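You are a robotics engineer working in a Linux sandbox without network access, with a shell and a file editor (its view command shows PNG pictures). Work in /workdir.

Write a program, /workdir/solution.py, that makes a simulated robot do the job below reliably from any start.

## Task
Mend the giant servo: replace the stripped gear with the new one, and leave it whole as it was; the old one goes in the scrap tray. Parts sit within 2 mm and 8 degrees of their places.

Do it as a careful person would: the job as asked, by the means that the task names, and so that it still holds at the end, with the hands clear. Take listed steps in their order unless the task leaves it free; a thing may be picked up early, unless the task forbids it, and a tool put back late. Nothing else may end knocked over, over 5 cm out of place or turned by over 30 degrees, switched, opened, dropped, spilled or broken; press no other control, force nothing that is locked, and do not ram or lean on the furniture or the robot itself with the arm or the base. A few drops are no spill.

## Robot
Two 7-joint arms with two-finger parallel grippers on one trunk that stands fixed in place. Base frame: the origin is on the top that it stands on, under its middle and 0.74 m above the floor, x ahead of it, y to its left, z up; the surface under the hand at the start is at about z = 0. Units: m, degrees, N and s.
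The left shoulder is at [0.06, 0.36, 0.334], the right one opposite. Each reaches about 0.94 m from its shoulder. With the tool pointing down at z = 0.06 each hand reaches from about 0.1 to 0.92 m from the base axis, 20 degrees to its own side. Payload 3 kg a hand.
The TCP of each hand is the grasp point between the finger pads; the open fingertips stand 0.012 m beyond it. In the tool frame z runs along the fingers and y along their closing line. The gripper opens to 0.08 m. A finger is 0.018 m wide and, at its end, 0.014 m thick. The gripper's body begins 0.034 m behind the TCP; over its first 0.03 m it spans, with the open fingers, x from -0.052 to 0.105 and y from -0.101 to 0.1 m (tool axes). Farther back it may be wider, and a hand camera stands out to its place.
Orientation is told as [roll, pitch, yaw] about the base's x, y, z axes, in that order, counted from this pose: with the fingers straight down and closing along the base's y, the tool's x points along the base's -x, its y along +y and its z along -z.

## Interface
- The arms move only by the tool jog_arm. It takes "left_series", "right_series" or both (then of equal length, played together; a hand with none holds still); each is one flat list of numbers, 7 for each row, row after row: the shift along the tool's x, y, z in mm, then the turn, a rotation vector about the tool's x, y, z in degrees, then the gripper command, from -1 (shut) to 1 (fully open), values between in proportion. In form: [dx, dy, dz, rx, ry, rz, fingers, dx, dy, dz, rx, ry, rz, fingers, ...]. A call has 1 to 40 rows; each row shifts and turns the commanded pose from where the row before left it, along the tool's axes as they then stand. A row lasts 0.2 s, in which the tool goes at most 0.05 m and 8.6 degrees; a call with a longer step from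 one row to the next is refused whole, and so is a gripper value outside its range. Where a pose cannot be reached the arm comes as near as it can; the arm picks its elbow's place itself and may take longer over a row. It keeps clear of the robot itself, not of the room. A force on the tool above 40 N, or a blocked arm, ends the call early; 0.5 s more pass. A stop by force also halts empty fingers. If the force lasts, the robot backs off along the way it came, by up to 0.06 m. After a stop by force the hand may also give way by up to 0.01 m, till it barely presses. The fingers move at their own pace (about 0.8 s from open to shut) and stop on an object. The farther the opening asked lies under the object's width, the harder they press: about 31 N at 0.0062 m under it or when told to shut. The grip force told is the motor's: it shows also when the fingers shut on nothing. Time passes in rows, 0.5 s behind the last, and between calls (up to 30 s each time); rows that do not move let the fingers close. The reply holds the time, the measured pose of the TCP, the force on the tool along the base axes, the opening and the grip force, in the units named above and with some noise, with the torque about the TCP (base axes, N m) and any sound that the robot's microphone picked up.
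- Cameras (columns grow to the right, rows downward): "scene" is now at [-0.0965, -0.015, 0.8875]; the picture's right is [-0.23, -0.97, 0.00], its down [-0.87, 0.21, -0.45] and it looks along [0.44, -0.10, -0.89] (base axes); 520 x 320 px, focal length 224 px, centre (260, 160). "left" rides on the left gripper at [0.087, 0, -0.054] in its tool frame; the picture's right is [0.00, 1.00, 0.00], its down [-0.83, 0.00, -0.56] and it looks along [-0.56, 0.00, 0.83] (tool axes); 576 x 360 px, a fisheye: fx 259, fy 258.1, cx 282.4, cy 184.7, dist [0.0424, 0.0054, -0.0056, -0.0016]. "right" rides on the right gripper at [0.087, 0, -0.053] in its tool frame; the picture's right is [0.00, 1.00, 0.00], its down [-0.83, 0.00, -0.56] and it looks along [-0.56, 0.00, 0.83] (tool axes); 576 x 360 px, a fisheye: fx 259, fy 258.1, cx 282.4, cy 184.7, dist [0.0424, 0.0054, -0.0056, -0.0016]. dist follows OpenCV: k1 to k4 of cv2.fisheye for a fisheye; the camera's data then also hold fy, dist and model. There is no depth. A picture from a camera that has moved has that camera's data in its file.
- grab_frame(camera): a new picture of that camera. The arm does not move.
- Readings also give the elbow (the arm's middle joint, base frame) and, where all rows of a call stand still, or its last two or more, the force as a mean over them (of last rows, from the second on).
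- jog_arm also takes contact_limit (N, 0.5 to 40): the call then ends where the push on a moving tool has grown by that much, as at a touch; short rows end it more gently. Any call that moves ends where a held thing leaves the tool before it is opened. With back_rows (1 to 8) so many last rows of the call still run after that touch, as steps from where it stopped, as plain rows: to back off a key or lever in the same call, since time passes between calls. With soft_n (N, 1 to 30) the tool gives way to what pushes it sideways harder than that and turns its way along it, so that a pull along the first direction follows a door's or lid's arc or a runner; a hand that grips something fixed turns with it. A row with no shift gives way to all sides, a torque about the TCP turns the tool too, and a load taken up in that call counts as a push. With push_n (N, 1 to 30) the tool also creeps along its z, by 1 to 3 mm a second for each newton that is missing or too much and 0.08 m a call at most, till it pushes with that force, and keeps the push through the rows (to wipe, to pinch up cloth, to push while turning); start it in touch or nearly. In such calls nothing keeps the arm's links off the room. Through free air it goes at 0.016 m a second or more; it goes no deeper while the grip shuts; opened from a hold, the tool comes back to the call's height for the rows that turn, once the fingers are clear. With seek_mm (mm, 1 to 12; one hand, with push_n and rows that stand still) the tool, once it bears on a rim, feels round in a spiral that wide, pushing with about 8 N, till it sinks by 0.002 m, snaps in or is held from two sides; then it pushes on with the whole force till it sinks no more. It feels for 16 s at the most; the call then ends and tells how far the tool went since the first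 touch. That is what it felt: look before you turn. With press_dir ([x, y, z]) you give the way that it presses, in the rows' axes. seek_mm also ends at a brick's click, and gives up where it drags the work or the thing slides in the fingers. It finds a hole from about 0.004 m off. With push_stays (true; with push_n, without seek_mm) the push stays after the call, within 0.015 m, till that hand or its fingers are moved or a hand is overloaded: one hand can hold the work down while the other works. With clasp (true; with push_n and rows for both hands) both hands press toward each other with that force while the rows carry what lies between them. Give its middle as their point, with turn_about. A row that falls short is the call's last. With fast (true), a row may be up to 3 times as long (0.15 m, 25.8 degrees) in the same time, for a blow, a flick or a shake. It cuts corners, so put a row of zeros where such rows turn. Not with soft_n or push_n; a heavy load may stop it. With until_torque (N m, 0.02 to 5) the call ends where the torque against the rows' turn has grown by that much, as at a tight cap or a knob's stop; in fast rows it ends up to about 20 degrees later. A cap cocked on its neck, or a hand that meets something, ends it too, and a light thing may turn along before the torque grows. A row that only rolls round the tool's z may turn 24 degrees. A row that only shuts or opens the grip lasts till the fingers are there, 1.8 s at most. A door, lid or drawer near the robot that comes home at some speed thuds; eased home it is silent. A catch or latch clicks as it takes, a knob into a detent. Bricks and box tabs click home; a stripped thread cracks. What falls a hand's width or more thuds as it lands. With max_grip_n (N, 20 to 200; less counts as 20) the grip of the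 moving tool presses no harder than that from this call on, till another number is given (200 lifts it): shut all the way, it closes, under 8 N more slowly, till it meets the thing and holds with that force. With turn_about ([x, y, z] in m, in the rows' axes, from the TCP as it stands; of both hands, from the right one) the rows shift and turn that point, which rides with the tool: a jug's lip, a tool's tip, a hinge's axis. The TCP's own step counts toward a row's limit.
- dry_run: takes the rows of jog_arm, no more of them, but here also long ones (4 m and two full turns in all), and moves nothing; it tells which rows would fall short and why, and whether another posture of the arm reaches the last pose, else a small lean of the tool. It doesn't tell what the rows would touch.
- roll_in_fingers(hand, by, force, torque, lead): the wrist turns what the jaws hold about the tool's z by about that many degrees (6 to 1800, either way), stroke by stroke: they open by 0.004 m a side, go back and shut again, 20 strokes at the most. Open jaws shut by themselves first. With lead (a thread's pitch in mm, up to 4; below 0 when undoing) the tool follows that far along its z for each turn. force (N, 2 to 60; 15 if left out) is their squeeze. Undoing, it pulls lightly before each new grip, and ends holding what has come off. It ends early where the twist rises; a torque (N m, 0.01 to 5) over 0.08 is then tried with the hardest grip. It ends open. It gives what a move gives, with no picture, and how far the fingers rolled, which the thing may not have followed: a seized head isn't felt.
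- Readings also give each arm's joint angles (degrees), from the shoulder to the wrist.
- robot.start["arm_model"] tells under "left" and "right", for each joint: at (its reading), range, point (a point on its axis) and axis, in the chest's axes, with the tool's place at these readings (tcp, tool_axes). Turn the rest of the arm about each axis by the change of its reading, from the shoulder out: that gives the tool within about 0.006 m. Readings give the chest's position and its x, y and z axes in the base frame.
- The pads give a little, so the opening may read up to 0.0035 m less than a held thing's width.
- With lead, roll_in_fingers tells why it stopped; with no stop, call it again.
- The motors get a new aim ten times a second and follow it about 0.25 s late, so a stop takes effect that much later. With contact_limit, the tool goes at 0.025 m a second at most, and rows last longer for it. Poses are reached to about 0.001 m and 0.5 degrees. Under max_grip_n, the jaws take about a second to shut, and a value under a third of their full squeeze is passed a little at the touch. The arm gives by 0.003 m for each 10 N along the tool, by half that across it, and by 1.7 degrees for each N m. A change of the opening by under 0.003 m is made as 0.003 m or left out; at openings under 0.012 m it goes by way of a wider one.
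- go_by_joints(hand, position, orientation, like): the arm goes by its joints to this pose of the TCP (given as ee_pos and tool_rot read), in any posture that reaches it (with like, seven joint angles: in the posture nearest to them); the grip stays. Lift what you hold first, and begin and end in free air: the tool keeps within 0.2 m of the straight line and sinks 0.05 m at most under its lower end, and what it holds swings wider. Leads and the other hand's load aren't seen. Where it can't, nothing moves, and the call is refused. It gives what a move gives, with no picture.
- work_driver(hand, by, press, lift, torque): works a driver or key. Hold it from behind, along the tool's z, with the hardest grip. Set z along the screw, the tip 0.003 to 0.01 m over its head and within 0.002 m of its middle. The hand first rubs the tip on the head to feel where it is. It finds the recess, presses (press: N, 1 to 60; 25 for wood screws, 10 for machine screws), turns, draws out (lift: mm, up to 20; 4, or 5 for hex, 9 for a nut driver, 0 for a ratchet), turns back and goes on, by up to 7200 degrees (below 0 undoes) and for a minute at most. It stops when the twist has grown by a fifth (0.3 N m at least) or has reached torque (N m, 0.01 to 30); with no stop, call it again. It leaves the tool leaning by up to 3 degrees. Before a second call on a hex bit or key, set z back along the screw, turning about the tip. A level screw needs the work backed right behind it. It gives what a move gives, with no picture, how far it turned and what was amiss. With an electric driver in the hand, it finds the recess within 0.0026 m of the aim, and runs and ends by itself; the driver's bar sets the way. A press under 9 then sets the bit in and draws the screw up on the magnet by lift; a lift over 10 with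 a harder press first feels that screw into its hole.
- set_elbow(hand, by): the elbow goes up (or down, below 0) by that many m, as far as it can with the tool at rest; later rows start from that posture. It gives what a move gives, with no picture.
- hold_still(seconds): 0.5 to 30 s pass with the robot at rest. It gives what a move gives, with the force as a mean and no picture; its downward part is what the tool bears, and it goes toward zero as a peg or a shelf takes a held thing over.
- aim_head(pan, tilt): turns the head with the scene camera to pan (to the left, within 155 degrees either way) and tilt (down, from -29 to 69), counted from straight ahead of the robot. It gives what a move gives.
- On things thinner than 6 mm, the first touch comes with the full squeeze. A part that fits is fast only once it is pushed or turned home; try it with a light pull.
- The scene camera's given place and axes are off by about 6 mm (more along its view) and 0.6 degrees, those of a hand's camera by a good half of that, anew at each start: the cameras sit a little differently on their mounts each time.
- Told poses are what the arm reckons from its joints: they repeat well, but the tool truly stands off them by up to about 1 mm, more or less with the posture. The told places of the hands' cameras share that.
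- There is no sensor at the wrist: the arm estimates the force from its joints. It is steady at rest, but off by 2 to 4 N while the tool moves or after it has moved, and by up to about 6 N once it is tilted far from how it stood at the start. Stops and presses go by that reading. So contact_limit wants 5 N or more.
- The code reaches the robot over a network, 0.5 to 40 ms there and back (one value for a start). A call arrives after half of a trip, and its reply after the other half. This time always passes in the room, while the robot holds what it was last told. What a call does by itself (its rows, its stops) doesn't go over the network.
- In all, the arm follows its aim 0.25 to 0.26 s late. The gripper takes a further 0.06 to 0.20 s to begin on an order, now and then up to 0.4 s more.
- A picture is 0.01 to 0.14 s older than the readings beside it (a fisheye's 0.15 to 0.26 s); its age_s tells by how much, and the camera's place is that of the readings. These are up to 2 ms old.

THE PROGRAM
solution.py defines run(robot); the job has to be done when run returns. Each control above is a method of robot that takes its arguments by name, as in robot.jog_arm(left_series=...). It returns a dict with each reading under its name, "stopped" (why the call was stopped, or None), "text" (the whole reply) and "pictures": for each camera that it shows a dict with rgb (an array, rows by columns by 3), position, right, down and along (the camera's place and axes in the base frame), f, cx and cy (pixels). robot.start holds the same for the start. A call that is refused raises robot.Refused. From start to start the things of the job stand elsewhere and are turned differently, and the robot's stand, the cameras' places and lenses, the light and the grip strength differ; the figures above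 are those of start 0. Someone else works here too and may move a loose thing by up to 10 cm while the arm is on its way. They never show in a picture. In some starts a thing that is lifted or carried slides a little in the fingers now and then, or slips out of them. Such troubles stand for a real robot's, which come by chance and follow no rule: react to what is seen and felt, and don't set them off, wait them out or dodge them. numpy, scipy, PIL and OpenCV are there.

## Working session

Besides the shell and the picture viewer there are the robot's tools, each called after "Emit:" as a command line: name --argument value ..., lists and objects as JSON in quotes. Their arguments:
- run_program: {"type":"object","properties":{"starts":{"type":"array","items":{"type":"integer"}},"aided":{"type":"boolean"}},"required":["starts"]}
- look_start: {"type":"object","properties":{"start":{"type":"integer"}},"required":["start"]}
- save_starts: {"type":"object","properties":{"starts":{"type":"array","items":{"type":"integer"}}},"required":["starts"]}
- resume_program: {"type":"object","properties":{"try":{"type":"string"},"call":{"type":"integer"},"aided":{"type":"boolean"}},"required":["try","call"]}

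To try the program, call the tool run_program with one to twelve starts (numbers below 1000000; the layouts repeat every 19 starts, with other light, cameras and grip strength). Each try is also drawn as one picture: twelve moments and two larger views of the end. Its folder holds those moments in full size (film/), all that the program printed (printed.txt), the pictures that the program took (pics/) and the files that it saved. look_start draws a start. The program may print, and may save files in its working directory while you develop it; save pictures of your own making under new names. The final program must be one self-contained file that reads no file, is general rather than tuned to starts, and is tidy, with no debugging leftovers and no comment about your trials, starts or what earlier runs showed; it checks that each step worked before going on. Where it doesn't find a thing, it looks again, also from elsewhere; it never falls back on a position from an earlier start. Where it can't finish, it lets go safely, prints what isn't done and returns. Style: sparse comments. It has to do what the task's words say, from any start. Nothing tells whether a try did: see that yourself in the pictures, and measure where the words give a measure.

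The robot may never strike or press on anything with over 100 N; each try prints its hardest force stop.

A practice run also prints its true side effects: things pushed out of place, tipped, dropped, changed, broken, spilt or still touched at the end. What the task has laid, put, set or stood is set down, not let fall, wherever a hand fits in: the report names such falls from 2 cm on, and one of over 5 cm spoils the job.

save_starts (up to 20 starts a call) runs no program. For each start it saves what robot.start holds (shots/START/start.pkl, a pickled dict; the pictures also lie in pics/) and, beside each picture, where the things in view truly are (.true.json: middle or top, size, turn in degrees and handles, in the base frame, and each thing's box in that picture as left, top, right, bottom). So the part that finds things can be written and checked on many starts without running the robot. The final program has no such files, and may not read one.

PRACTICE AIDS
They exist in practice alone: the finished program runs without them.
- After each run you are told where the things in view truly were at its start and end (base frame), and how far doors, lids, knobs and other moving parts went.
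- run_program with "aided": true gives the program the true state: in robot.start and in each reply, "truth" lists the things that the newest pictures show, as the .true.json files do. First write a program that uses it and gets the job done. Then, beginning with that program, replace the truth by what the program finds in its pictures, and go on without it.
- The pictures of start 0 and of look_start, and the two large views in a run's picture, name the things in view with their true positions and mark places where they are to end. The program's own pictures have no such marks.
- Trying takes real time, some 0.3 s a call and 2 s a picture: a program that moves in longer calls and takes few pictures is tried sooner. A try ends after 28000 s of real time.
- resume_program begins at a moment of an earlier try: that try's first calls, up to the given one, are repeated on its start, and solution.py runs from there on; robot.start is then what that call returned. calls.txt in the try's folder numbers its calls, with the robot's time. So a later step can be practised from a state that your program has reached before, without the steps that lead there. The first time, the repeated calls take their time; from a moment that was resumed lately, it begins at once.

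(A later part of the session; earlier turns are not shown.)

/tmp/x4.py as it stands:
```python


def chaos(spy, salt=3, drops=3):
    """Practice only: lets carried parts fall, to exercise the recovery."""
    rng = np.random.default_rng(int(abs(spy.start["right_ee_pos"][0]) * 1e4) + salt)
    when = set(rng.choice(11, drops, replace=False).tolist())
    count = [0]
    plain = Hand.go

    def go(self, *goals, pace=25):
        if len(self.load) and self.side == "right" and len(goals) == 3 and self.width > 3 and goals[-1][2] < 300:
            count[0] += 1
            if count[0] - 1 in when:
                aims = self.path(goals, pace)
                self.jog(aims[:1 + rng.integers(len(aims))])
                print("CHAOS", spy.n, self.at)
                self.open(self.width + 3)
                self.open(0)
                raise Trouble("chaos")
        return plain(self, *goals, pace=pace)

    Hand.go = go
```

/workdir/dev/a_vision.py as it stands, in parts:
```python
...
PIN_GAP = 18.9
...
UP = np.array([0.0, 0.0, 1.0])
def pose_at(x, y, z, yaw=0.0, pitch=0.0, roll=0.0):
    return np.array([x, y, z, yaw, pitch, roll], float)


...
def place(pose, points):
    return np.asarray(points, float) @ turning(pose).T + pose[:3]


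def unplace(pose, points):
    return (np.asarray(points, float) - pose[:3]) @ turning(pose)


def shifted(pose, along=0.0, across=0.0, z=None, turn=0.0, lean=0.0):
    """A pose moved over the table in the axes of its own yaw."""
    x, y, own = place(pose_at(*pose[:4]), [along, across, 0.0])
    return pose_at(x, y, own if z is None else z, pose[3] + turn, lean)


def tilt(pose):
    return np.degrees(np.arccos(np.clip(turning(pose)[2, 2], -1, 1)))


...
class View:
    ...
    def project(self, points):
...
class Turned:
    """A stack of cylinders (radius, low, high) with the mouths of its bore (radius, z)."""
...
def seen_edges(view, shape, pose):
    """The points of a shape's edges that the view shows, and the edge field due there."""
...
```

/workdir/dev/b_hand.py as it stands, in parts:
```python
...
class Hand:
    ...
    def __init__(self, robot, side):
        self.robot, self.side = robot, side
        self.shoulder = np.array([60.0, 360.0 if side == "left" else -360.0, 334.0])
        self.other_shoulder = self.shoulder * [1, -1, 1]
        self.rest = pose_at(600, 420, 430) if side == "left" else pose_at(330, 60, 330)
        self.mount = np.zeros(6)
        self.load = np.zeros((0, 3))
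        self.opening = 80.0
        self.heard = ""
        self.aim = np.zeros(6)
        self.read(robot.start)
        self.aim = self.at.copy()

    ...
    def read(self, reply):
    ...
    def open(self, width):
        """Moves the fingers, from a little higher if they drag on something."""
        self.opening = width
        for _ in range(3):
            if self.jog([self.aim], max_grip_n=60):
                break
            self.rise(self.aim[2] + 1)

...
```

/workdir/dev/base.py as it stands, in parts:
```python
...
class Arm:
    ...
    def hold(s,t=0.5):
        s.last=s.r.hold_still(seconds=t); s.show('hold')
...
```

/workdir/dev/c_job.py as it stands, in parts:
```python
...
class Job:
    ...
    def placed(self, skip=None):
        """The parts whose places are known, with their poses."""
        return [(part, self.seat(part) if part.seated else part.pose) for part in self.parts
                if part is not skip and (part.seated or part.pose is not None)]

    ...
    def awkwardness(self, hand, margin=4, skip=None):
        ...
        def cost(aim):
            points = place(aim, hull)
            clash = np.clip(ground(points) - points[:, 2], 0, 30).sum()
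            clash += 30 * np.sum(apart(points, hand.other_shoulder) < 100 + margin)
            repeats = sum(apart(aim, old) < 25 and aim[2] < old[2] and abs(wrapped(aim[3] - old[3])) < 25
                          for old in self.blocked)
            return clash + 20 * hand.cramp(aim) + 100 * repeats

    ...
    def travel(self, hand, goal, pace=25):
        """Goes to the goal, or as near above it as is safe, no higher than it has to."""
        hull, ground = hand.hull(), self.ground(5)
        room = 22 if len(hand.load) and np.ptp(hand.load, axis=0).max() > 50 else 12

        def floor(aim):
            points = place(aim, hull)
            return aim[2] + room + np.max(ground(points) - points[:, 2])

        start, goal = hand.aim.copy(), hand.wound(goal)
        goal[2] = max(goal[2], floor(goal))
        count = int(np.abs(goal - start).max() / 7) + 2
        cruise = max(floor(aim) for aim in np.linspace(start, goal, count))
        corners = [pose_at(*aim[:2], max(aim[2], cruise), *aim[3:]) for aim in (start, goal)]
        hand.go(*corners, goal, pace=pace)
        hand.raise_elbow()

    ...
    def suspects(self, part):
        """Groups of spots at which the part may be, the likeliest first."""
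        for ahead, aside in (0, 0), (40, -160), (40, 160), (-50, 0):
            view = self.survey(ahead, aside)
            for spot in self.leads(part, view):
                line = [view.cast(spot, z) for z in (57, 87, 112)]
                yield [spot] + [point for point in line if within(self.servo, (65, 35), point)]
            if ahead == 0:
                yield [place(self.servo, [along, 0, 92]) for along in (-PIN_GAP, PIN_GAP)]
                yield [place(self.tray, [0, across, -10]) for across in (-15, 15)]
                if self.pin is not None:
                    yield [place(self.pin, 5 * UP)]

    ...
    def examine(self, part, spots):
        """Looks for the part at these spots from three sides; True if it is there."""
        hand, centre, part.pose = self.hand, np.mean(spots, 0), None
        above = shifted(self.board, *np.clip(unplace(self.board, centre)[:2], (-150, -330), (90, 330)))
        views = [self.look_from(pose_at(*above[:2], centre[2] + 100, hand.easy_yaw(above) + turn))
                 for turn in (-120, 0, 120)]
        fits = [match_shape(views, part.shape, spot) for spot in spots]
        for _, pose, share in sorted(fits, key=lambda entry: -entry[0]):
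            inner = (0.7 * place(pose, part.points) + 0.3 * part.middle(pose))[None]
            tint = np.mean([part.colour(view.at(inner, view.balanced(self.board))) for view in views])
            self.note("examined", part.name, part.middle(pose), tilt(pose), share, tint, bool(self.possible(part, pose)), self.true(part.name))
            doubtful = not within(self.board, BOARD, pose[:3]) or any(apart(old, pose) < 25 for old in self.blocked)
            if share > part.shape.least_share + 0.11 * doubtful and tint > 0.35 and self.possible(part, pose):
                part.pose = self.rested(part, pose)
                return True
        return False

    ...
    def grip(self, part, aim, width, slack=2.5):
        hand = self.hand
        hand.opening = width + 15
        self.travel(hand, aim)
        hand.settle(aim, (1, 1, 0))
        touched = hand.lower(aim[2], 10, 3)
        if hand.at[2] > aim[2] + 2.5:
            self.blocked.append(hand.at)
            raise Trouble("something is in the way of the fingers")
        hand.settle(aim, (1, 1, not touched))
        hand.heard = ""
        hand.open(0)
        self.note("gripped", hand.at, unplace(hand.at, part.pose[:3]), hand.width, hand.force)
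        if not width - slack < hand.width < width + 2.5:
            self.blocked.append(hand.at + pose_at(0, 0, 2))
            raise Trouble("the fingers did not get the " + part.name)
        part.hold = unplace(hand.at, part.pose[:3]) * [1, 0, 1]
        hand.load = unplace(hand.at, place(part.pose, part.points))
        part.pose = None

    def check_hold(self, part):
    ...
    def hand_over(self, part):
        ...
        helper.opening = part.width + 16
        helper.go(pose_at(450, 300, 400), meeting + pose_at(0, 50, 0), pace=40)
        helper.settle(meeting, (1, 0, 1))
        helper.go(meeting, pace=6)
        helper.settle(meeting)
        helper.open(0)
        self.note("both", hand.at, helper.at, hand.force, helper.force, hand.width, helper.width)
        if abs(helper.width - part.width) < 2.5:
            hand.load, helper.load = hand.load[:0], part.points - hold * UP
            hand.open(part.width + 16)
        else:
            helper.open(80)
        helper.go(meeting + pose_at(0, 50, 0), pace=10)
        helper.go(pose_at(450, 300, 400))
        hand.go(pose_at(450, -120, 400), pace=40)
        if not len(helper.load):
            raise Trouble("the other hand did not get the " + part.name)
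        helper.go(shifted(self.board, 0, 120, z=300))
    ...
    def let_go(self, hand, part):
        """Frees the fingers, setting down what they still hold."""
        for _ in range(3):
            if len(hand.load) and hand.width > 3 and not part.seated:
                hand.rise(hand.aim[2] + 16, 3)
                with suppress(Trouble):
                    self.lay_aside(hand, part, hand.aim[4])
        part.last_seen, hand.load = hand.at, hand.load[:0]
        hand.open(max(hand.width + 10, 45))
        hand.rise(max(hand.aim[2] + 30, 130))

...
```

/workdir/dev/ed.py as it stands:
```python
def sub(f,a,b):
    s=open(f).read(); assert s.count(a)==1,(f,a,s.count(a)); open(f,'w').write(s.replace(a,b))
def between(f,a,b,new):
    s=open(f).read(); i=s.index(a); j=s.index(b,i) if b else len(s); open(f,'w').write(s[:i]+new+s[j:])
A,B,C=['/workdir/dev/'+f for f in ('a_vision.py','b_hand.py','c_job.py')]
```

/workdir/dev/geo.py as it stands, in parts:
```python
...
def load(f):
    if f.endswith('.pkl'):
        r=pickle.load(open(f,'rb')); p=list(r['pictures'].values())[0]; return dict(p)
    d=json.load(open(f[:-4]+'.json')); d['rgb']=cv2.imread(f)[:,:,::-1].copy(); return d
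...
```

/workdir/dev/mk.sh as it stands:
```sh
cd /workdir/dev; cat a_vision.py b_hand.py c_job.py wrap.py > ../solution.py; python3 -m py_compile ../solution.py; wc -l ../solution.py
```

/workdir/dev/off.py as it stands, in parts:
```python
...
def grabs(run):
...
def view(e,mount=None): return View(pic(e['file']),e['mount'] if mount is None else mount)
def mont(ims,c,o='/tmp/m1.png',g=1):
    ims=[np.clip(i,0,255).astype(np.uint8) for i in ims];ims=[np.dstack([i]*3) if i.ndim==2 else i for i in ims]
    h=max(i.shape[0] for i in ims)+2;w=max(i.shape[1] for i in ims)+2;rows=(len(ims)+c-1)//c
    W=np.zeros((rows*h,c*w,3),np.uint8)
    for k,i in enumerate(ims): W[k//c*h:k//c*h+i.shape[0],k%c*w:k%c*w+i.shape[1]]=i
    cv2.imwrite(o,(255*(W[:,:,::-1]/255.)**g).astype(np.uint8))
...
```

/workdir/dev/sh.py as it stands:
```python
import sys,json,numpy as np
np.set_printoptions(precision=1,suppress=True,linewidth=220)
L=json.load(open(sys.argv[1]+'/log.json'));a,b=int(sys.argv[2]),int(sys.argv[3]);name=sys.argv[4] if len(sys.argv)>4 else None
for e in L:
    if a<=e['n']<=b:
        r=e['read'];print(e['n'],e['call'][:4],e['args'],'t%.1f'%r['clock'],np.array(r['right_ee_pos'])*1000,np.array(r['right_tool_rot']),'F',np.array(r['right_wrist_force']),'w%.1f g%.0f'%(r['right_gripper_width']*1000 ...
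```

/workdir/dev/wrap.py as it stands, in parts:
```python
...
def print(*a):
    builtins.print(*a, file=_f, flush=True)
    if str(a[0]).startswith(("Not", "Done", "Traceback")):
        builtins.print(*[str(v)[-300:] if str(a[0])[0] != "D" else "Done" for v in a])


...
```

```bash
cd /workdir; cat dev/a_vision.py
```

```text
"""Mends the giant servo.

Lengths are in mm and angles in degrees. A pose is (x, y, z, yaw, pitch, roll) in the base frame.
"""
from contextlib import suppress
from itertools import product

import cv2
import numpy as np
from scipy.optimize import least_squares, minimize
from scipy.spatial.transform import Rotation

MAT = 15.0
PIN_GAP = 18.9
PLATE, TRAY, BOARD = (65, 40), (34, 44), (120, 330)
UP = np.array([0.0, 0.0, 1.0])


def pose_at(x, y, z, yaw=0.0, pitch=0.0, roll=0.0):
    return np.array([x, y, z, yaw, pitch, roll], float)


def turning(pose):
    return Rotation.from_euler("xyz", pose[:2:-1], degrees=True).as_matrix()


def place(pose, points):
    return np.asarray(points, float) @ turning(pose).T + pose[:3]


def unplace(pose, points):
    return (np.asarray(points, float) - pose[:3]) @ turning(pose)


def shifted(pose, along=0.0, across=0.0, z=None, turn=0.0, lean=0.0):
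    """A pose moved over the table in the axes of its own yaw."""
    x, y, own = place(pose_at(*pose[:4]), [along, across, 0.0])
    return pose_at(x, y, own if z is None else z, pose[3] + turn, lean)


def tilt(pose):
    return np.degrees(np.arccos(np.clip(turning(pose)[2, 2], -1, 1)))


def within(pose, half, points):
    return (np.abs(unplace(pose, points)[..., :2]) < half).all(-1)


def apart(a, b):
    return np.linalg.norm(a[..., :2] - b[:2], axis=-1)


def bearing(way):
    return np.degrees(np.arctan2(way[1], way[0]))


def wrapped(angle):
    return (angle + 180) % 360 - 180


def grid(half_x, half_y, step, z=0.0):
    nx, ny = round(half_x / step), round(half_y / step)
    x, y = np.meshgrid(np.arange(-nx, nx + 1) * step, np.arange(-ny, ny + 1) * step)
    return np.stack([x, y, np.full(x.shape, float(z))], -1)


class View:
    """A picture with its camera; mount corrects the camera's told place and axes."""

    def __init__(self, picture, mount=np.zeros(6)):
        self.rgb = np.asarray(picture["rgb"], np.float32)
        u, _, vt = np.linalg.svd(np.array([picture[k] for k in ("right", "down", "along")]).T)
        self.told = 1000 * np.array(picture["position"]), u @ vt
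        self.focal = np.array([picture["f"], picture.get("fy", picture["f"])])
        self.centre = np.array([picture["cx"], picture["cy"]])
        self.bend = picture["dist"] if picture.get("model") == "fisheye" else None
        self.remount(mount)

    def remount(self, mount):
        eye, axes = self.told
        self.eye = eye + axes @ mount[:3]
        self.axes = axes @ Rotation.from_rotvec(mount[3:], degrees=True).as_matrix()

    def project(self, points):
        q = (points - self.eye) @ self.axes
        if self.bend is None:
            return self.centre + self.focal * q[..., :2] / np.maximum(q[..., 2:], 1.0)
        r = np.linalg.norm(q[..., :2], axis=-1, keepdims=True) + 1e-9
        a = np.minimum(np.arctan2(r, q[..., 2:]), 1.6)
        a = a * np.polyval([*self.bend[::-1], 1.0], a * a)
        return self.centre + self.focal * q[..., :2] * a / r

    def cast(self, points, z):
        """Where the lines of sight through the points meet the height z."""
        return points + (self.eye - points) * (z - points[..., 2:]) / (self.eye[2] - points[..., 2:])

    def pixels(self, uv, image=None):
        uv = uv.astype(np.float32)
        image = self.rgb if image is None else image
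        return cv2.remap(image, uv[..., 0], uv[..., 1], cv2.INTER_CUBIC)

    def at(self, points, image=None):
        return self.pixels(self.project(points), image)

    def balanced(self, board):
        """The picture, scaled so that the board is of a standard grey."""
        uv = self.project(place(board, grid(*BOARD, 10)))
        shown = (np.abs(uv / self.centre - [1, 0.7]) < [0.9, 0.7]).all(-1)
        return self.rgb * 90 / (np.median(self.pixels(uv)[shown], 0) + 1) if shown.any() else self.rgb


def ramp(value, low, high):
    return np.clip((value - low) / (high - low), 0, 1)


def contrast(a, b):
    return (a - b) / (np.abs(a + b) + 12)


def red(c):
    r, g, b = np.moveaxis(c, -1, 0)
    return ramp(contrast(r, g + np.maximum(g - b, 0)), 0.1, 0.28)


def blue(c):
    r, g, b = np.moveaxis(c, -1, 0)
    glare = ramp(b, 235, 250) * ramp(g - r, 5, 25)
    return np.maximum(ramp(contrast(b, r), 0.1, 0.3), glare)


def yellow(c):
    r, g, b = np.moveaxis(c, -1, 0)
    glare = ramp(g, 190, 220) * ramp(contrast(g, b), 0.07, 0.14)
    return np.maximum(ramp(contrast(g, b), 0.2, 0.32), glare) * ramp(contrast(r, g), 0.35, 0.25)


def brown(c):
    r, g, b = np.moveaxis(c, -1, 0)
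    return (ramp(contrast(r, g), 0.05, 0.1) * ramp(contrast(r, g), 0.28, 0.22)
            * ramp(contrast(g, b), 0.28, 0.2) * ramp(g, 115, 95))


def grey(c):
    return ramp(contrast(c.max(-1), c.min(-1)), 0.18, 0.11)


def white(c):
    return grey(c) * ramp(c.mean(-1), 110, 135)


def disc_mean(image, radius):
    n = int(np.ceil(radius))
    kernel = (np.linalg.norm(grid(n, n, 1), axis=-1) <= radius).astype(np.float32)
    return cv2.filter2D(image.astype(np.float32), -1, kernel / kernel.sum())


def peak(score):
    return np.unravel_index(np.argmax(score), score.shape)


def spot_servo(view):
    """Rough pose of the shut servo: a red disc on a blue block, amid the dark mat."""
    points = grid(300, 500, 2, 105) + [350, 0, 0]
    rgb = view.at(points)
    is_red, is_blue = red(rgb), blue(rgb)
    score = disc_mean(is_red, 7) * (1 - ramp(disc_mean(is_red, 25), 0.15, 0.3))
    score *= ramp(disc_mean(is_blue, 28), 0, 0.08)
    best = peak(score / (disc_mean(rgb.mean(2), 45) + 20) ** 2)
    if score[best] < 0.2:
        return None
    reach = np.linalg.norm(points - points[best], axis=-1)
    wheel = np.average(points, (0, 1), is_red * (reach < 24))
    cover = np.average(points, (0, 1), is_blue * (reach < 65) * reach)
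    return shifted(pose_at(*wheel[:2], 0, bearing(cover - wheel)), PIN_GAP)


def drum(radius, low, high, along=0.0):
    """Outline of an upright cylinder as seen from an eye: points and their directions."""
    a = np.linspace(0, 2 * np.pi, 60, endpoint=False)
    out = np.stack([np.cos(a), np.sin(a), 0 * a], 1)

    def outline(eye):
        points = out * radius + [along, 0, high]
        points[np.sum((eye - points) * out, 1) > 0, 2] = low
        return points, np.cross(UP, out)

    return outline


def block(half_x, half_y, low, high):
    corners = np.array([[1, -1], [1, 1], [-1, 1], [-1, -1]]) * [half_x, half_y]
    normals = np.array([[1, 0], [0, 1], [-1, 0], [0, -1]])

    def outline(eye):
        levels = np.where(np.sum((eye[:2] - corners) * normals, 1) > 0, low, high)
        loop = np.array([[*corners[(i + k) % 4], levels[i]] for i in range(4) for k in (0, 1)])
        points, ways = [], []
        for a, b in zip(loop, np.roll(loop, -1, 0)):
            length = np.linalg.norm(b - a)
            for s in np.arange(2, length - 1.9, 2.5):
                points.append(a + (b - a) * s / length)
                ways.append((b - a) / length)
        return np.array(points), np.array(ways)

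    return outline


def find_edges(view, points, ways, colour, reach):
    """Where the colour really ends near each outline point: pixel, normal and trust."""
    uv = view.project(points)
    way = view.project(points + 0.1 * ways) - uv
    way /= np.linalg.norm(way, axis=1, keepdims=True) + 1e-12
    normal = way[:, ::-1] * [-1, 1]
    steps = np.arange(-reach - 2.5, reach + 2.6, 0.5)
    line = uv[:, None] + steps[:, None] * normal[:, None]
    profile = sum(view.pixels(line + k * way[:, None]) for k in (-1, 0, 1)) / 3
    slope = np.linalg.norm(profile[:, 2:] - profile[:, :-2], axis=2)[:, 3:-3]
    light = (profile[:, 8:] + profile[:, :-8]).mean(2) / 2
    tint = colour(profile)
    merit = ramp(slope / (light + 20), 0, 0.25) ** 0.5 * ramp(tint[:, :-8] - tint[:, 8:], 0, 1)
    crest = (slope[:, 1:-1] >= slope[:, :-2]) & (slope[:, 1:-1] > slope[:, 2:])
    steps = steps[5:-5]
    merit = merit[:, 1:-1] * crest * np.exp(-0.8 * (steps / reach) ** 2)
    i, k = np.arange(len(uv)), merit.argmax(1)
    a, b, c = slope[i, k], slope[i, k + 1], slope[i, k + 2]
    offset = steps[k] + 0.25 * np.clip((a - c) / np.minimum(a - 2 * b + c, -1e-6), -1, 1)
    inside = np.all((uv > 4) & (uv < np.array(view.rgb.shape[1::-1]) - 5), 1)
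    return uv + offset[:, None] * normal, normal, ramp(merit[i, k], 0.05, 0.4) * inside


def fit_outlines(views, shapes, pose, reaches, calibrate=False):
    """Fits x, y, yaw (and the camera's mount); also gives the share of the outline met."""
    prior = np.array([50, 50, 20, 3, 3, 5, 0.5, 0.5, 0.5][: 9 if calibrate else 3])
    x = np.zeros(len(prior))

    def moved(x):
        if calibrate:
            for view in views:
                view.remount(x[3:])
        return pose + pose_at(x[0], x[1], 0, x[2])

    def misses(x):
        now = moved(x)
        return np.concatenate([np.sum((view.project(place(now, own)) - uv) * normal, 1)
                               for view, own, uv, normal, _ in found])

    for reach in reaches:
        now, found = moved(x), []
        for view in views:
            for outline, colour in shapes:
                own, ways = outline(unplace(now, view.eye))
                edges = find_edges(view, place(now, own), ways @ turning(now).T, colour, reach)
                found.append((view, own, *edges))
        trust = np.concatenate([entry[-1] for entry in found])
        x = least_squares(lambda x: np.r_[misses(x) * trust, 0.5 * x / prior], x,
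                          loss="cauchy", f_scale=reach / 6).x
    return moved(x), np.mean((np.abs(misses(x)) < 1.2) & (trust > 0.3)), x[3:]


def find_teeth(view, pose, height, reach):
    """Middle of a gear's ring of 40 teeth near the pose, and how strongly it shows."""
    step, radius = 0.2, 14.2
    ring = grid(radius + 1.5, radius + 1.5, step)
    band = np.exp(-0.5 * ((np.linalg.norm(ring, axis=-1) - radius) / 0.35) ** 2)
    wave = band / band.sum() * np.exp(40j * np.arctan2(ring[..., 1], ring[..., 0]))
    half = reach + radius + 1.5
    image = np.log(view.at(place(pose, grid(half, half, step, height))).mean(2).clip(0) + 8)
    score = np.hypot(*(cv2.matchTemplate(image, part.astype(np.float32), cv2.TM_CCORR)
                       for part in (wave.real, wave.imag)))
    row, col = peak(score)
    middle = (len(score) - 1) / 2
    return shifted(pose, (col - middle) * step, (row - middle) * step), score.max() / score.mean()


def detail(view):
    grey = np.log(view.rgb.mean(2) + 10)
    return cv2.GaussianBlur(grey, (0, 0), 1.0) - cv2.GaussianBlur(grey, (0, 0), 4.0)


class Landmark:
    """How the servo's plate edges and near bracket look, to follow it once it is open."""

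    def __init__(self, view, pose):
        plate = grid(69, 44, 1, 27).reshape(-1, 3)
        rim = ((np.abs(plate[:, 1]) > 35) | (plate[:, 0] < -60)) & (plate[:, 0] < 30)
        bracket = grid(4.5, 12, 0.5, 58).reshape(-1, 3) - [43.5, 0, 0]
        self.points = np.vstack([plate[rim], bracket])[None]
        self.looks = view.at(place(pose, self.points), detail(view))[0]

    def follow(self, view, pose):
        image = detail(view)

        def looks(x):
            return view.at(place(pose + pose_at(x[0], x[1], 0, x[2]), self.points), image)[0]

        x = max(([dx, dy, turn] for dx in range(-5, 6) for dy in range(-5, 6)
                 for turn in (-3, -1.5, 0, 1.5, 3)), key=lambda x: looks(x) @ self.looks)
        x = np.array(x, float)
        for _ in range(6):
            slopes = np.array([looks(x + d) - looks(x - d) for d in 0.3 * np.eye(3)]).T / 0.6
            x += np.linalg.lstsq(slopes, self.looks - looks(x), rcond=None)[0].clip(-1, 1)
        return pose + pose_at(x[0], x[1], 0, x[2]), np.corrcoef(looks(x), self.looks)[0, 1]


def spot_box(view, near, reach, half, turns, allowed=None):
    """The level rectangle whose four sides all show best: its pose and their strength."""
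    step, found = 1.5, []
    nx, ny = (round(h / step) for h in half)
    for turn in turns:
        pose = shifted(near, turn=turn)
        points = place(pose, grid(reach + half[0], reach + half[1], step))
        image = np.log(view.at(points).clip(0) + 15)
        sides = []
        for axis, size in ((0, (2 * nx - 3, 1)), (1, (1, 2 * ny - 3))):
            slope = cv2.blur(np.gradient(image, axis=axis).clip(-0.06, 0.06), size)
            sides.append(cv2.GaussianBlur(np.abs(slope).mean(2) / 0.06, (0, 0), 1.0))
        dy, dx = sides
        score = (dx[ny:-ny, :-2 * nx] * dx[ny:-ny, 2 * nx:]
                 * dy[:-2 * ny, nx:-nx] * dy[2 * ny:, nx:-nx]) ** 0.25
        middles = points[ny:-ny, nx:-nx]
        if allowed:
            score *= allowed(middles)
        found.append((pose_at(*middles[peak(score)], pose[3]), score.max()))
    return max(found, key=lambda entry: entry[1])


def relief(rgb):
    """How a top view differs from its surroundings."""
    around = cv2.medianBlur(rgb.clip(0, 255).astype(np.uint8), 61)
    return cv2.GaussianBlur(np.log((rgb.clip(0) + 20) / (around + np.float32(20))), (0, 0), 1.0)


def ring(radius, z, along=0.0, step=1.5):
    """Points of a level circle, each followed by the circle's direction there."""
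    a = np.linspace(0, 2 * np.pi, int(2 * np.pi * radius / step), endpoint=False)
    out = np.stack([np.cos(a), np.sin(a), 0 * a], 1)
    return np.hstack([out * radius + [along, 0, z], np.cross(UP, out)])


def rod(start, end):
    way = np.subtract(end, start)
    length = np.linalg.norm(way)
    return np.linspace([*start, *way / length], [*end, *way / length], int(length / 1.5) + 2)[1:-1]


class Turned:
    """A stack of cylinders (radius, low, high) with the mouths of its bore (radius, z)."""

    least_share = 0.47
    leanings = [(yaw, pitch, 0) for pitch in range(0, 181, 12)
                for yaw in np.linspace(0, 360, 1 + int(27 * np.sin(np.radians(pitch))), endpoint=False)]

    def __init__(self, drums, mouths):
        self.drums = drums
        self.rims = np.vstack([ring(radius, z) for radius, *ends in drums for z in ends]
                              + [ring(radius, z, step=0.5) for radius, z in mouths])

    def edges(self, eye):
        side = np.cross(UP, eye) / (np.linalg.norm(eye[:2]) + 1e-9)
        return np.vstack([self.rims] + [rod(side * r + low * UP, side * r + high * UP)
                                        for radius, low, high in self.drums for r in (-radius, radius)])

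    def inside(self, points):
        r, z = np.hypot(points[..., 0], points[..., 1]), points[..., 2]
        return np.any([(r < radius - 0.1) & (z > low) & (z < high) for radius, low, high in self.drums], 0)


class Shell:
    """A thin box, open below, with a hole in its top."""

    least_share = 0.63
    leanings = [(yaw, pitch, roll) for yaw in range(0, 360, 12)
                for pitch, step in ((0, 18), (20, 90), (-20, 90), (89, 360), (-89, 360))
                for roll in range(0, 360, step)]

    def __init__(self, half_x, half_y, high):
        self.half = np.array([half_x, half_y, high / 2])
        corners = [np.array([x, y, z]) for x in (-half_x, half_x) for y in (-half_y, half_y) for z in (0, high)]
        rods = [rod(a, b) for a in corners for b in corners if np.sum(a != b) == 1 and np.all(a <= b)]
        self.rims = np.vstack(rods + [ring(5, high, -PIN_GAP, 0.4)])

    def edges(self, eye):
        return self.rims

    def inside(self, points):
        depth = self.half - np.abs(points - self.half * UP)
        wall = (depth[..., :2].min(-1) < 2) | (points[..., 2] > 2 * self.half[2] - 2)
        return wall & (depth.min(-1) > 0.1) & (apart(points, np.array([-PIN_GAP, 0])) > 8)


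def edge_field(view):
    """The edges of a picture as unit vectors at twice their angle, the stronger the longer."""
    image = cv2.GaussianBlur(np.log(view.rgb + 20), (0, 0), 0.9)
    dy, dx = np.gradient(image, axis=(0, 1))
    field = np.stack([(dy * dy - dx * dx).mean(2), -2 * (dx * dy).mean(2)], -1)
    around = cv2.GaussianBlur(np.linalg.norm(field, axis=2), (0, 0), 1.8)
    return field / (1.5 * around[..., None] + 2e-4)


def seen_edges(view, shape, pose):
    """The points of a shape's edges that the view shows, and the edge field due there."""
    eye = unplace(pose, view.eye)
    points, ways = np.hsplit(shape.edges(eye), 2)
    ray = (eye - points) / np.linalg.norm(eye - points, axis=1, keepdims=True)
    free = ~shape.inside(points[:, None] + np.arange(0.7, 45, 1.4)[:, None] * ray[:, None]).any(1)
    points, ways = points[free], ways[free]
    way = view.project(place(pose, points + ways)) - view.project(place(pose, points))
    angle = 2 * np.arctan2(way[:, 1], way[:, 0])
    length = np.linalg.norm(np.cross(ways, ray[free]), axis=1, keepdims=True)
    return points, length * np.stack([np.cos(angle), np.sin(angle)], 1)


def match_shape(views, shape, near, reach=20):
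    """Merit, pose and share of the edges shown, for the shape's best fit in any leaning."""
    fields = [edge_field(view) for view in views]
    middle = shape.rims[:, 2].max() / 2 * UP
    steps = np.arange(-reach, reach + 1, 1.5)
    places = np.stack(np.meshgrid(steps, steps, steps), -1).reshape(len(steps), -1, 3) + near
    half, span, scans = 80, 60, []
    for view, field in zip(views, fields):
        centre, soft = view.project(near), cv2.GaussianBlur(field, (0, 0), 1.2)
        patch = view.pixels(centre + grid(half + span, half + span, 1)[..., :2], soft)
        scans.append((view, centre, patch, view.project(places) - centre + span))

    def posed(x):
        return x - pose_at(*turning(x) @ middle)

    def scan(leaning):
        pose, total = posed(np.r_[near, leaning]), 0
        for view, centre, patch, lookup in scans:
            points, due = seen_edges(view, shape, pose)
            uv = np.rint(view.project(place(pose, points)) - centre).astype(int).clip(-half, half)
            size = np.abs(uv).max()
            stamp = np.zeros((2 * size + 1, 2 * size + 1, 2), np.float32)
            np.add.at(stamp, (uv[:, 1] + size, uv[:, 0] + size), due)
            crop = slice(half - size, len(patch) - half + size)
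            score = cv2.matchTemplate(patch[crop, crop], stamp, cv2.TM_CCORR)
            total += view.pixels(lookup, score) - 0.15 * np.linalg.norm(due, axis=1).sum()
        return total.max(), np.r_[places[peak(total)], leaning]

    def nudged(x, step):
        turn = Rotation.from_rotvec(3 * step[3:], degrees=True).as_matrix() @ turning(x)
        return np.r_[x[:3] + step[:3], Rotation.from_matrix(turn).as_euler("xyz", degrees=True)[::-1]]

    def shown(x, seen):
        return sum(np.sum(view.at(place(posed(x), points)[None], field)[0] * due)
                   for view, field, (points, due) in zip(views, fields, seen))

    def refine(x):
        for _ in range(2):
            seen = [seen_edges(view, shape, posed(x)) for view in views]
            simplex = np.vstack([np.zeros(6), 1.5 * np.eye(6)])
            x = nudged(x, minimize(lambda step: -shown(nudged(x, step), seen), np.zeros(6), method="Nelder-Mead",
                                   options=dict(initial_simplex=simplex, xatol=0.1, fatol=1)).x)
        length = sum(np.linalg.norm(due, axis=1).sum() for _, due in seen)
        return shown(x, seen) - 0.25 * length, posed(x), shown(x, seen) / length

    ranked = sorted(map(scan, shape.leanings), key=lambda entry: -entry[0])
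    return max((refine(x) for _, x in ranked[:10]), key=lambda entry: entry[0])
```

```bash
cd /workdir; python3 dev/sh.py runs/033_start33 226 250 "output gear" | cut -c1-260; cat dev/x4.py
```

```text
226 jog_ {} t324.0 [313.  -45.2  39.5] [-0.1  0.1 89.9] F [-0.4 -1.1  0.7] w41.8 g0 [313, -46, 26, -90.0, 0] 
227 jog_ {'contact_limit': 10} t325.5 [313.  -45.1  28.4] [-0.1  0.1 89.9] F [-0.6  0.3  1.4] w41.8 g0 [313, -46, 26, -90.0, 0] 
228 jog_ {'max_grip_n': 60} t326.4 [313.  -45.2  28.3] [-0.1  0.1 89.9] F [-0.5  0.2  1.3] w26.2 g35 [313, -46, 26, -90.0, 0] ['gripped']
229 jog_ {} t328.2 [313.1 -45.2  42.9] [-0.1  0.1 89.9] F [-0.7 -1.1  0. ] w26.2 g35 [313, -46, 40, -90.0, 0] 
230 jog_ {} t330.7 [273.6  93.  116.6] [-0.1  0.1 90. ] F [-0.2 -0.3  0.6] w26.2 g35 [274, 92, 114, -90.0, 0] 
231 jog_ {'max_grip_n': 60} t331.9 [273.6  92.7 116.5] [-0.1  0.1 90. ] F [ 0.  -0.2  0.7] w29.3 g0 [275, 91, 96, -90.0, 0] 
232 jog_ {'max_grip_n': 60} t333.1 [273.5  92.7 116.5] [-0.1  0.1 90. ] F [-0.6 -0.1  1. ] w7.2 g35 [275, 91, 96, -90.0, 5] ['SLIP']
233 jog_ {} t335.0 [273.   92.6 132.4] [-0.1  0.1 90. ] F [-0.6 -0.2 -0.5] w7.2 g35 [274, 91, 112, -90.0, 5] 
234 dry_ {} t335.0 [273.   92.6 132.4] [-0.1  0.1 90. ] F [-0.6 -0.2 -0.5] w7.2 g35 [274, 91, 112, -90.0, 5] 
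235 jog_ {} t338.8 [312.6 -43.9  44.8] [-0.1  0.1 89.9] F [-3.4 -3.3 15. ] w7.2 g34 [313, -46, 26, -90.0, 0] 
236 jog_ {} t339.9 [312.5 -43.8  43.8] [-0.2 -0.1 90. ] F [-6.4 -1.9 23. ] w7.2 g35 [313, -46, 26, -90.0, 0] 
237 jog_ {'contact_limit': 7} t341.1 [312.8 -44.9  43.3] [-0.1  0.1 89.9] F [-1.7 -1.1  1.3] w7.4 g35 [313, -47, 26, -90.0, 0] ['down']
238 jog_ {} t343.1 [311.8 -45.6  59.9] [-0.1  0.1 90. ] F [-0.3 -0.5 -1.2] w7.4 g35 [312, -48, 43, -90.0, 0] 
239 dry_ {} t343.1 [311.8 -45.6  59.9] [-0.1  0.1 90. ] F [-0.3 -0.5 -1.2] w7.4 g35 [312, -48, 43, -90.0, 0] 
240 jog_ {} t344.9 [337.6 -45.7  42.7] [-0.1  0.1 89.9] F [-0.3  0.2  0.5] w7.4 g35 [338, -48, 26, -89.0, 0] 
241 jog_ {} t346.8 [337.4 -45.6  58.7] [-0.1  0.1 89.9] F [-1.2 -1.3  1.1] w7.4 g35 [338, -48, 42, -89.0, 0] 
242 dry_ {} t346.8 [337.4 -45.6  58.7] [-0.1  0.1 89.9] F [-1.2 -1.3  1.1] w7.4 g35 [338, -48, 43, -89.0, 0] 
243 jog_ {} t348.4 [341.5 -45.5  42.8] [ 0.1  0.3 90. ] F [-0.5 -1.7 -0.5] w7.7 g35 [342, -48, 26, -89.0, 0] 
244 jog_ {'max_grip_n': 60} t349.5 [341.5 -45.5  42.7] [ 0.1  0.2 90. ] F [-0.5 -1.7 -0.3] w44.6 g0 [342, -48, 26, -89.0, 0] 
245 jog_ {} t352.5 [340.6 -45.6 129.2] [ 0.1  0.2 90. ] F [-1.   0.5 -1.7] w44.6 g0 [342, -48, 26, -89.0, 0] 
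246 jog_ {} t354.4 [274.2 140.9 145.1] [ 0.   0.  89.9] F [-2.3 -1.5  0.6] w44.6 g0 [342, -48, 26, -89.0, 0] 
247 grab {'camera': 'right'} t354.4 [274.2 140.9 145.1] [ 0.   0.  89.9] F [-2.3 -1.5  0.6] w44.6 g0 [342, -48, 26, -89.0, 0] ['servo']
248 jog_ {} t357.8 [297.5 119.8 319.7] [-0.1  0.2 -0.2] F [-0.5 -1.9  0.9] w44.6 g0 [342, -48, 26, -89.0, 0] 
249 grab {'camera': 'right'} t357.8 [297.5 119.8 319.7] [-0.1  0.2 -0.2] F [-0.5 -1.9  0.9] w44.6 g0 [342, -48, 26, -89.0, 0] ['lead']
250 jog_ {} t360.2 [339.2 -45.4 121.8] [  0.    0.1 -26.6] F [-0.3 -0.2  1.2] w44.6 g0 [342, -48, 26, -89.0, 0] 


def chaos(spy, salt=SALT, drops=3):
    """Practice only: lets carried parts fall, to exercise the recovery."""
    rng = np.random.default_rng(int(abs(spy.start["right_ee_pos"][0]) * 1e4) + salt)
    when = set(rng.choice(11, drops, replace=False).tolist())
    count = [0]
    plain = Hand.go

    def go(self, *goals, pace=25):
        if len(self.load) and self.side == "right" and len(goals) == 3 and self.width > 3 and goals[-1][2] < 300:
            count[0] += 1
            if count[0] - 1 in when:
                aims = self.path(goals, pace)
                self.jog(aims[:1 + rng.integers(len(aims))])
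                print("CHAOS", spy.n, self.at)
                self.open(self.width + 3)
                self.open(0)
                raise Trouble("chaos")
        return plain(self, *goals, pace=pace)

    Hand.go = go
```

```bash
cd /workdir; cat dev/off.py; python3 dev/rc.py runs/033_start32 | grep -n "examined" | head -20 | cut -c1-230; cp -r dev/v4 /tmp/v4 >/dev/null; mkdir -p dev/v5; cp dev/a_vision.py dev/b_hand.py dev/c_job.py dev/v5/
```

```text
import sys,json,glob,os,numpy as np,cv2
sys.path.insert(0,'/workdir/dev')
from a_vision import *
np.set_printoptions(precision=2,suppress=True,linewidth=200)
def pic(f):
    d=json.load(open(f[:-4]+'.json')); d['rgb']=cv2.imread(f)[:,:,::-1].copy(); return d
def grabs(run):
    L=json.load(open(run+'/log.json'))
    G=[e for e in L if e['call']=='grab_frame']
    F=[f for f in sorted(glob.glob(run+'/pics/*.png'),key=lambda f:int(os.path.basename(f).split('_')[0])) if not os.path.basename(f).startswith('000')]
    F=F[len(F)-len(G):]
    mount=np.zeros(6)
    for e in L:
        for n in e.get('notes',[]):
            if n[0]=='servo' and len(n)>3: mount=np.array(n[3])
    for e,f in zip(G,F): e['file']=f;e['mount']=mount
    return G
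def view(e,mount=None): return View(pic(e['file']),e['mount'] if mount is None else mount)
def mont(ims,c,o='/tmp/m1.png',g=1):
    ims=[np.clip(i,0,255).astype(np.uint8) for i in ims];ims=[np.dstack([i]*3) if i.ndim==2 else i for i in ims]
    h=max(i.shape[0] for i in ims)+2;w=max(i.shape[1] for i in ims)+2;rows=(len(ims)+c-1)//c
    W=np.zeros((rows*h,c*w,3),np.uint8)
    for k,i in enumerate(ims): W[k//c*h:k//c*h+i.shape[0],k%c*w:k%c*w+i.shape[1]]=i
    cv2.imwrite(o,(255*(W[:,:,::-1]/255.)**g).astype(np.uint8))
R16=['runs/016_start%d'%s for s in (1,2,3,4,5,6,7,8,9,13,15,19)]
5:   [190] examined output gear [338.18 -34.33 25.89] 1.647 0.703 1.0 True [ 338. -35. 26. -106. 0.]
8:   [229] examined output gear [262.87 210. 36.15] 75.903 0.394 0.776 True [239. 74. 81. -39. 16.]
9:   [237] examined output gear [287.53 211.42 41.85] 103.367 0.327 0.034 True [239. 74. 81. -39. 16.]
10:   [243] examined output gear [196.07 63.84 19.73] 59.587 0.304 0.977 False [239. 74. 81. -39. 16.]
11:   [249] examined output gear [170.69 104.18 17.31] 77.367 0.338 1.0 False [239. 74. 81. -39. 16.]
12:   [255] examined output gear [225.03 110.53 87.99] 1.868 0.554 0.012 True [239. 74. 81. -39. 16.]
13:   [255] examined output gear [225.08 110.65 88.01] 1.436 0.554 0.008 True [239. 74. 81. -39. 16.]
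14:   [261] examined output gear [ 303.64 -139.07 26.98] 3.485 0.717 0.0 False [239. 74. 81. -39. 16.]
15:   [261] examined output gear [ 303.66 -139.1 27. ] 3.704 0.717 0.0 False [239. 74. 81. -39. 16.]
16:   [267] examined output gear [205.09 -36.81 23.88] 28.769 0.259 0.599 False [239. 74. 81. -39. 16.]
17:   [275] examined output gear [158.18 45.08 26.69] 114.679 0.378 0.701 True [239. 74. 81. -39. 16.]
18:   [281] examined output gear [151.86 64.29 37.96] 68.081 0.351 0.632 True [239. 74. 81. -39. 16.]
19:   [292] examined output gear [174.44 133.79 19.72] 82.462 0.404 1.0 False [239. 74. 81. -39. 16.]
20:   [298] examined output gear [171.38 119.22 5.46] 80.51 0.421 1.0 False [239. 74. 81. -39. 16.]
21:   [307] examined output gear [161.79 77.31 21.87] 109.62 0.372 1.0 False [239. 74. 81. -39. 16.]
22:   [313] examined output gear [173.33 124.63 20.66] 78.701 0.338 1.0 False [239. 74. 81. -39. 16.]
23:   [319] examined output gear [198.63 179.31 12.94] 121.396 0.364 1.0 False [239. 74. 81. -39. 16.]
24:   [325] examined output gear [171.67 119.26 5.63] 80.497 0.397 1.0 False [239. 74. 81. -39. 16.]
25:   [339] examined output gear [263.37 208.59 37.65] 74.72 0.367 0.765 True [239. 74. 81. -39. 16.]
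26:   [345] examined output gear [210.06 112.83 33.76] 154.332 0.352 0.521 False [239. 74. 81. -39. 16.]
```

```bash
cd /workdir; cat > /tmp/a.py <<'E'
exec(open('/workdir/dev/off.py').read())
G=grabs('runs/033_start32')
sel=[e for e in G if 218<=e['n']<=255]
print([(e['n']) for e in sel])
ims=[view(e).rgb for e in sel if e['n'] in (251,253,255)]+[view(e).rgb for e in sel if any(n[0]=='lead' for n in e.get('notes',[]))][:1]
mont(ims,2)
for e in sel:
    for n in e.get('notes',[]): print(e['n'],str(n)[:160])
E
python3 /tmp/a.py
```

```text
[222, 226, 229, 232, 234, 237, 239, 241, 243, 245, 247, 249, 251, 253, 255]
229 ['examined', 'output gear', [262.8664778458622, 209.99698538483517, 36.1533775939975], 75.90255113013085, 0.3941644891593677, 0.7758620977401733, True, [239.0, 
229 ['lead', 'output gear', [270.0755612607559, 196.7734848167225, 22.0], 0.47259601950645447]
237 ['examined', 'output gear', [287.52996844570384, 211.41516268021417, 41.85007883957806], 103.36697039642605, 0.32707293503500134, 0.034263722598552704, True, [2
237 ['lead', 'output gear', [186.07556126075588, 78.77348481672249, 22.0], 0.36151719093322754]
243 ['examined', 'output gear', [196.06708827115685, 63.83866677140607, 19.729691277926683], 59.58653574380748, 0.30440776815233456, 0.977011501789093, False, [239.
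243 ['lead', 'output gear', [194.07556126075588, 122.77348481672249, 22.0], 0.3203657567501068]
249 ['examined', 'output gear', [170.68545124910912, 104.18428017288745, 17.31459793668626], 77.36664364783178, 0.3383069729348522, 1.0, False, [239.0, 74.0, 81.0, 
255 ['examined', 'output gear', [225.02788256650283, 110.52547725712935, 87.98855176505928], 1.86766354578959, 0.5538568001859732, 0.01190828625112772, True, [239.0
255 ['examined', 'output gear', [225.0817418832586, 110.64801757587018, 88.00977817628655], 1.4355811476247462, 0.5535135566081346, 0.008226745761930943, True, [239
```

View /tmp/m1.png

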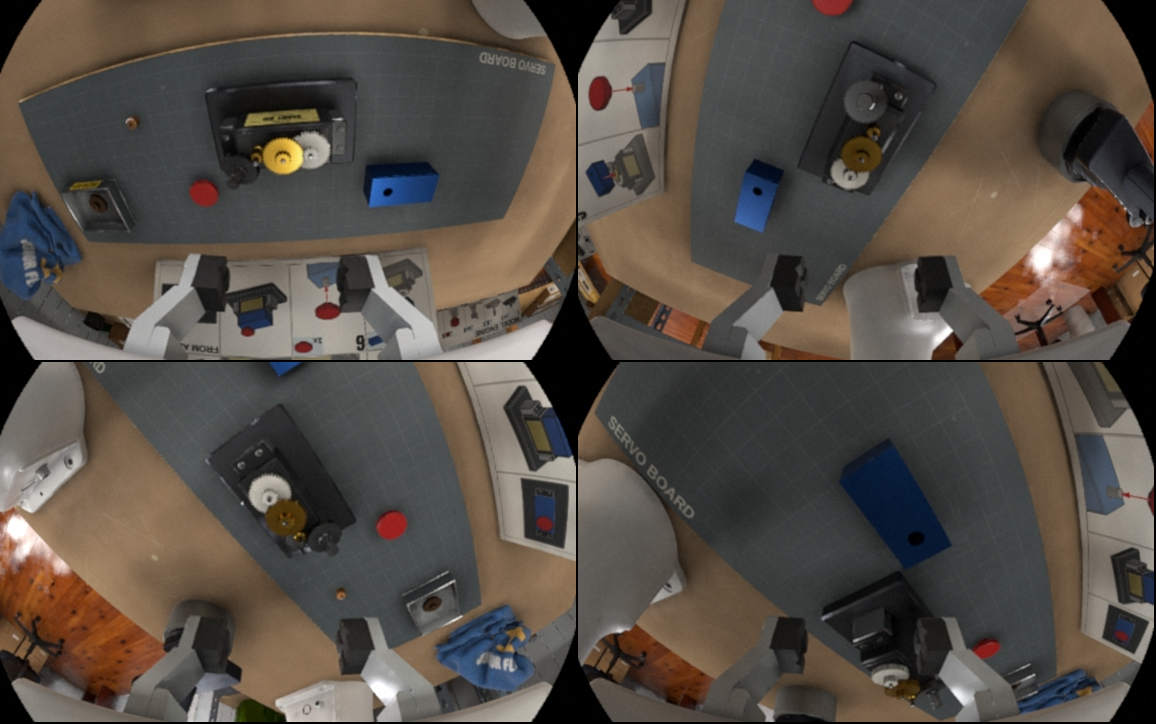

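```bash
cd /workdir/dev; python3 - <<'E'
from ed import *
sub(A,'''def match_shape(views, shape, near, reach=20):
    """Merit, pose and share of the edges shown, for the shape's best fit in any leaning."""
''','''def without(view, field, known):
    """An edge field less the edges of the known shapes."""
    free = np.ones(field.shape[:2], np.uint8)
    for shape, pose in known:
        for u, v in view.project(place(pose, seen_edges(view, shape, pose)[0])):
            cv2.circle(free, (round(u), round(v)), 2, 0, -1)
    return field * free[..., None]


def match_shape(views, shape, near, known, reach=20):
    """Merit, pose and share of the edges shown, for the shape's best fit in any leaning."""
''')
sub(A,"cv2.GaussianBlur(field, (0, 0), 1.2)","cv2.GaussianBlur(without(view, field, known), (0, 0), 1.2)")
sub(C,'''        fits = [match_shape(views, part.shape, spot) for spot in spots]
''','''        known = [(other.shape, pose) for other, pose in self.placed(part) if other.round and part.round]
        fits = [match_shape(views, part.shape, spot, known) for spot in spots]
''')
E
cat > /tmp/a.py <<'E'
exec(open('/workdir/dev/off.py').read())
import time
G=grabs('runs/033_start32')
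V=[view(e) for e in G if e['n'] in (251,253,255)]
gear=Turned([(14.2, 0, 5), (5.8, 5, 10)], [(1.5, 0), (1.5, 10)])
out=Turned([(14.2, 0, 6), (4.5, 6, 22)], [(1.5, 0)])
servo=pose_at(225,110,0,90)
known=[(gear,shifted(servo,0,z=79)),(gear,shifted(servo,18.9,z=74))]
for k in ([],known):
  for along in (-30,-18.9,0,18.9):
    t=time.time();m,p,s=match_shape(V,out,place(servo,[along,0,92]),k);print(len(k),along,round(m),place(p,[0,0,11]),tilt(p).round(),round(s,2),round(time.time()-t,1))
E
cd /workdir; python3 /tmp/a.py; cat dev/t10.py | head -40
```

```text
0 -30 115 [239.37  75.46  80.63] 17.0 0.62 3.4
0 -18.9 107 [225.09 110.49  88.06] 2.0 0.55 3.4
0 0 108 [225.08 110.66  88.09] 1.0 0.56 3.7
0 18.9 107 [225.05 110.34  88.03] 3.0 0.55 3.7
2 -30 115 [239.37  75.46  80.63] 17.0 0.62 3.4
2 -18.9 114 [239.31  75.53  80.7 ] 17.0 0.62 3.2
2 0 20 [217.87  93.18  84.74] 108.0 0.32 3.2
2 18.9 13 [219.91 111.12  97.03] 114.0 0.29 3.4
exec(open('/workdir/dev/off.py').read())
import pickle,collections
COL={'servo wheel':red,'gear cover':blue,'output gear':grey,'brass gear':yellow,'stripped gear':brown,'new gear':white}
H={'servo wheel':12.5,'gear cover':28,'output gear':22,'brass gear':10,'stripped gear':10,'new gear':10}
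cases=pickle.load(open('/tmp/cases.pkl','rb'))
def sight(e,board):
    v=view(e);pts=place(board,grid(220,420,2,7));rgb=v.at(pts,v.balanced(board).astype(np.float32));return v,pts,rgb,relief(rgb)
def cast(v,p,z=22): return p+(v.eye-p)*((z-p[...,2:])/(v.eye[2]-p[...,2:]))
def shade(v,board,p):
    uv=unplace(board,cast(v,p))[:,:2]/2+[110,210]
    m=np.zeros((421,221),np.uint8);cv2.fillConvexPoly(m,cv2.convexHull(np.rint(uv).astype(np.int32)),1)
    return cv2.dilate(m,np.ones((5,5)))
def box(pose,hx,hy,lo,hi): return place(pose,[[x,y,z] for x in(-hx,hx) for y in(-hy,hy) for z in(lo,hi)])
res=collections.defaultdict(list);ims=[]
for run,f,e in cases:
    s=f['truth']['giant servo'];board=pose_at(s[0]+40,s[1],MAT);servo=pose_at(s[0],s[1],0,90)
    v0,pts,_,ref=sight(f,board);v,pts,rgb,rel=sight(e,board)
    for name,t in e['truth'].items():
        if name not in COL or t[2]>60: continue
        if name=='new gear' and np.hypot(t[0]-f['truth'][name][0],t[1]-f['truth'][name][1])<5: continue
        if run.endswith('029_start1') and e['n']<400: continue
        diff=rel-ref
        odd=np.minimum(np.abs(rel).max(2),np.abs(diff).max(2))
        known=np.zeros(odd.shape)
        for o,q in e['truth'].items():
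            if o in COL and o!=name and q[2]<60:
                p=pose_at(q[0],q[1],q[2],q[3])
                known=np.maximum(known,shade(v,board,box(p,36.6,17.2,-14,14) if o=='gear cover' else place(p,np.vstack([ring(15,z)[:,:3] for z in(-H[o]/2,H[o]/2)]))))
        top=shade(v,board,box(servo,37,18,60,113))
        def steep(x): return np.linalg.norm(np.gradient(x,axis=(0,1)),axis=0).max(2)
        sharp=np.minimum(steep(rel),steep(diff))
        r=10 if name=='gear cover' else 6
        likely=COL[name](rgb)*ramp(odd,.04,.2)
        on=0.6+0.4*within(board,BOARD,pts)
        V={}
        V['a']=disc_mean(likely,r)*on*(1-.4*within(servo,np.add(PLATE,15),pts))
        V['b']=disc_mean(likely*(1-known)*(1-.5*top),r)*on*(1-.4*within(servo,np.add(PLATE,15),pts))
        for k,(lo,hi) in dict(c=(.02,.06),d=(.015,.1)).items():
            V[k]=V['b']*ramp(disc_mean(ramp(sharp,lo,hi)*(1-known)*(1-.5*top),r*1.5),0,.5)
        for k,score in V.items():
```

```bash
cd /workdir/dev; python3 - <<'E'
from ed import *
sub(C,"yield [place(self.servo, [along, 0, 92]) for along in (-PIN_GAP, PIN_GAP)]","yield [place(self.servo, [along, 0, 86]) for along in (-30, 0, 30)]")
sub(C,"100 * repeats","200 * repeats")
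sub(C,"        room = 22 if len(hand.load) and np.ptp(hand.load, axis=0).max() > 50 else 12\n","        room = 12 + hand.sag * bool(len(hand.load))\n")
sub(B,"        self.load = np.zeros((0, 3))\n","        self.load = np.zeros((0, 3))\n        self.sag = 0.0  # how much lower than thought the load may hang\n")
sub(C,"""        hand.load = unplace(hand.at, place(part.pose, part.points))
        part.pose = None
""","""        hand.load, hand.sag = unplace(hand.at, place(part.pose, part.points)), 0 if part.round else 10
        part.pose = None
""")
sub(C,"""            hand.load, helper.load = hand.load[:0], part.points - hold * UP
""","""            hand.load, helper.load, helper.sag = hand.load[:0], part.points - hold * UP, hand.sag
""")
sub(C,'''        """Frees the fingers, setting down what they still hold."""
''','''        """Frees the fingers, setting down what they still hold."""
        hand.sag = 25
''')
E
sh mk.sh; grep -n "sag" *_*.py
```

```text
1404 ../solution.py
b_hand.py:25:        self.sag = 0.0  # how much lower than thought the load may hang
c_job.py:116:        room = 12 + hand.sag * bool(len(hand.load))
c_job.py:304:        hand.load, hand.sag = unplace(hand.at, place(part.pose, part.points)), 0 if part.round else 10
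c_job.py:477:            hand.load, helper.load, helper.sag = hand.load[:0], part.points - hold * UP, hand.sag
c_job.py:541:        hand.sag = 25
```

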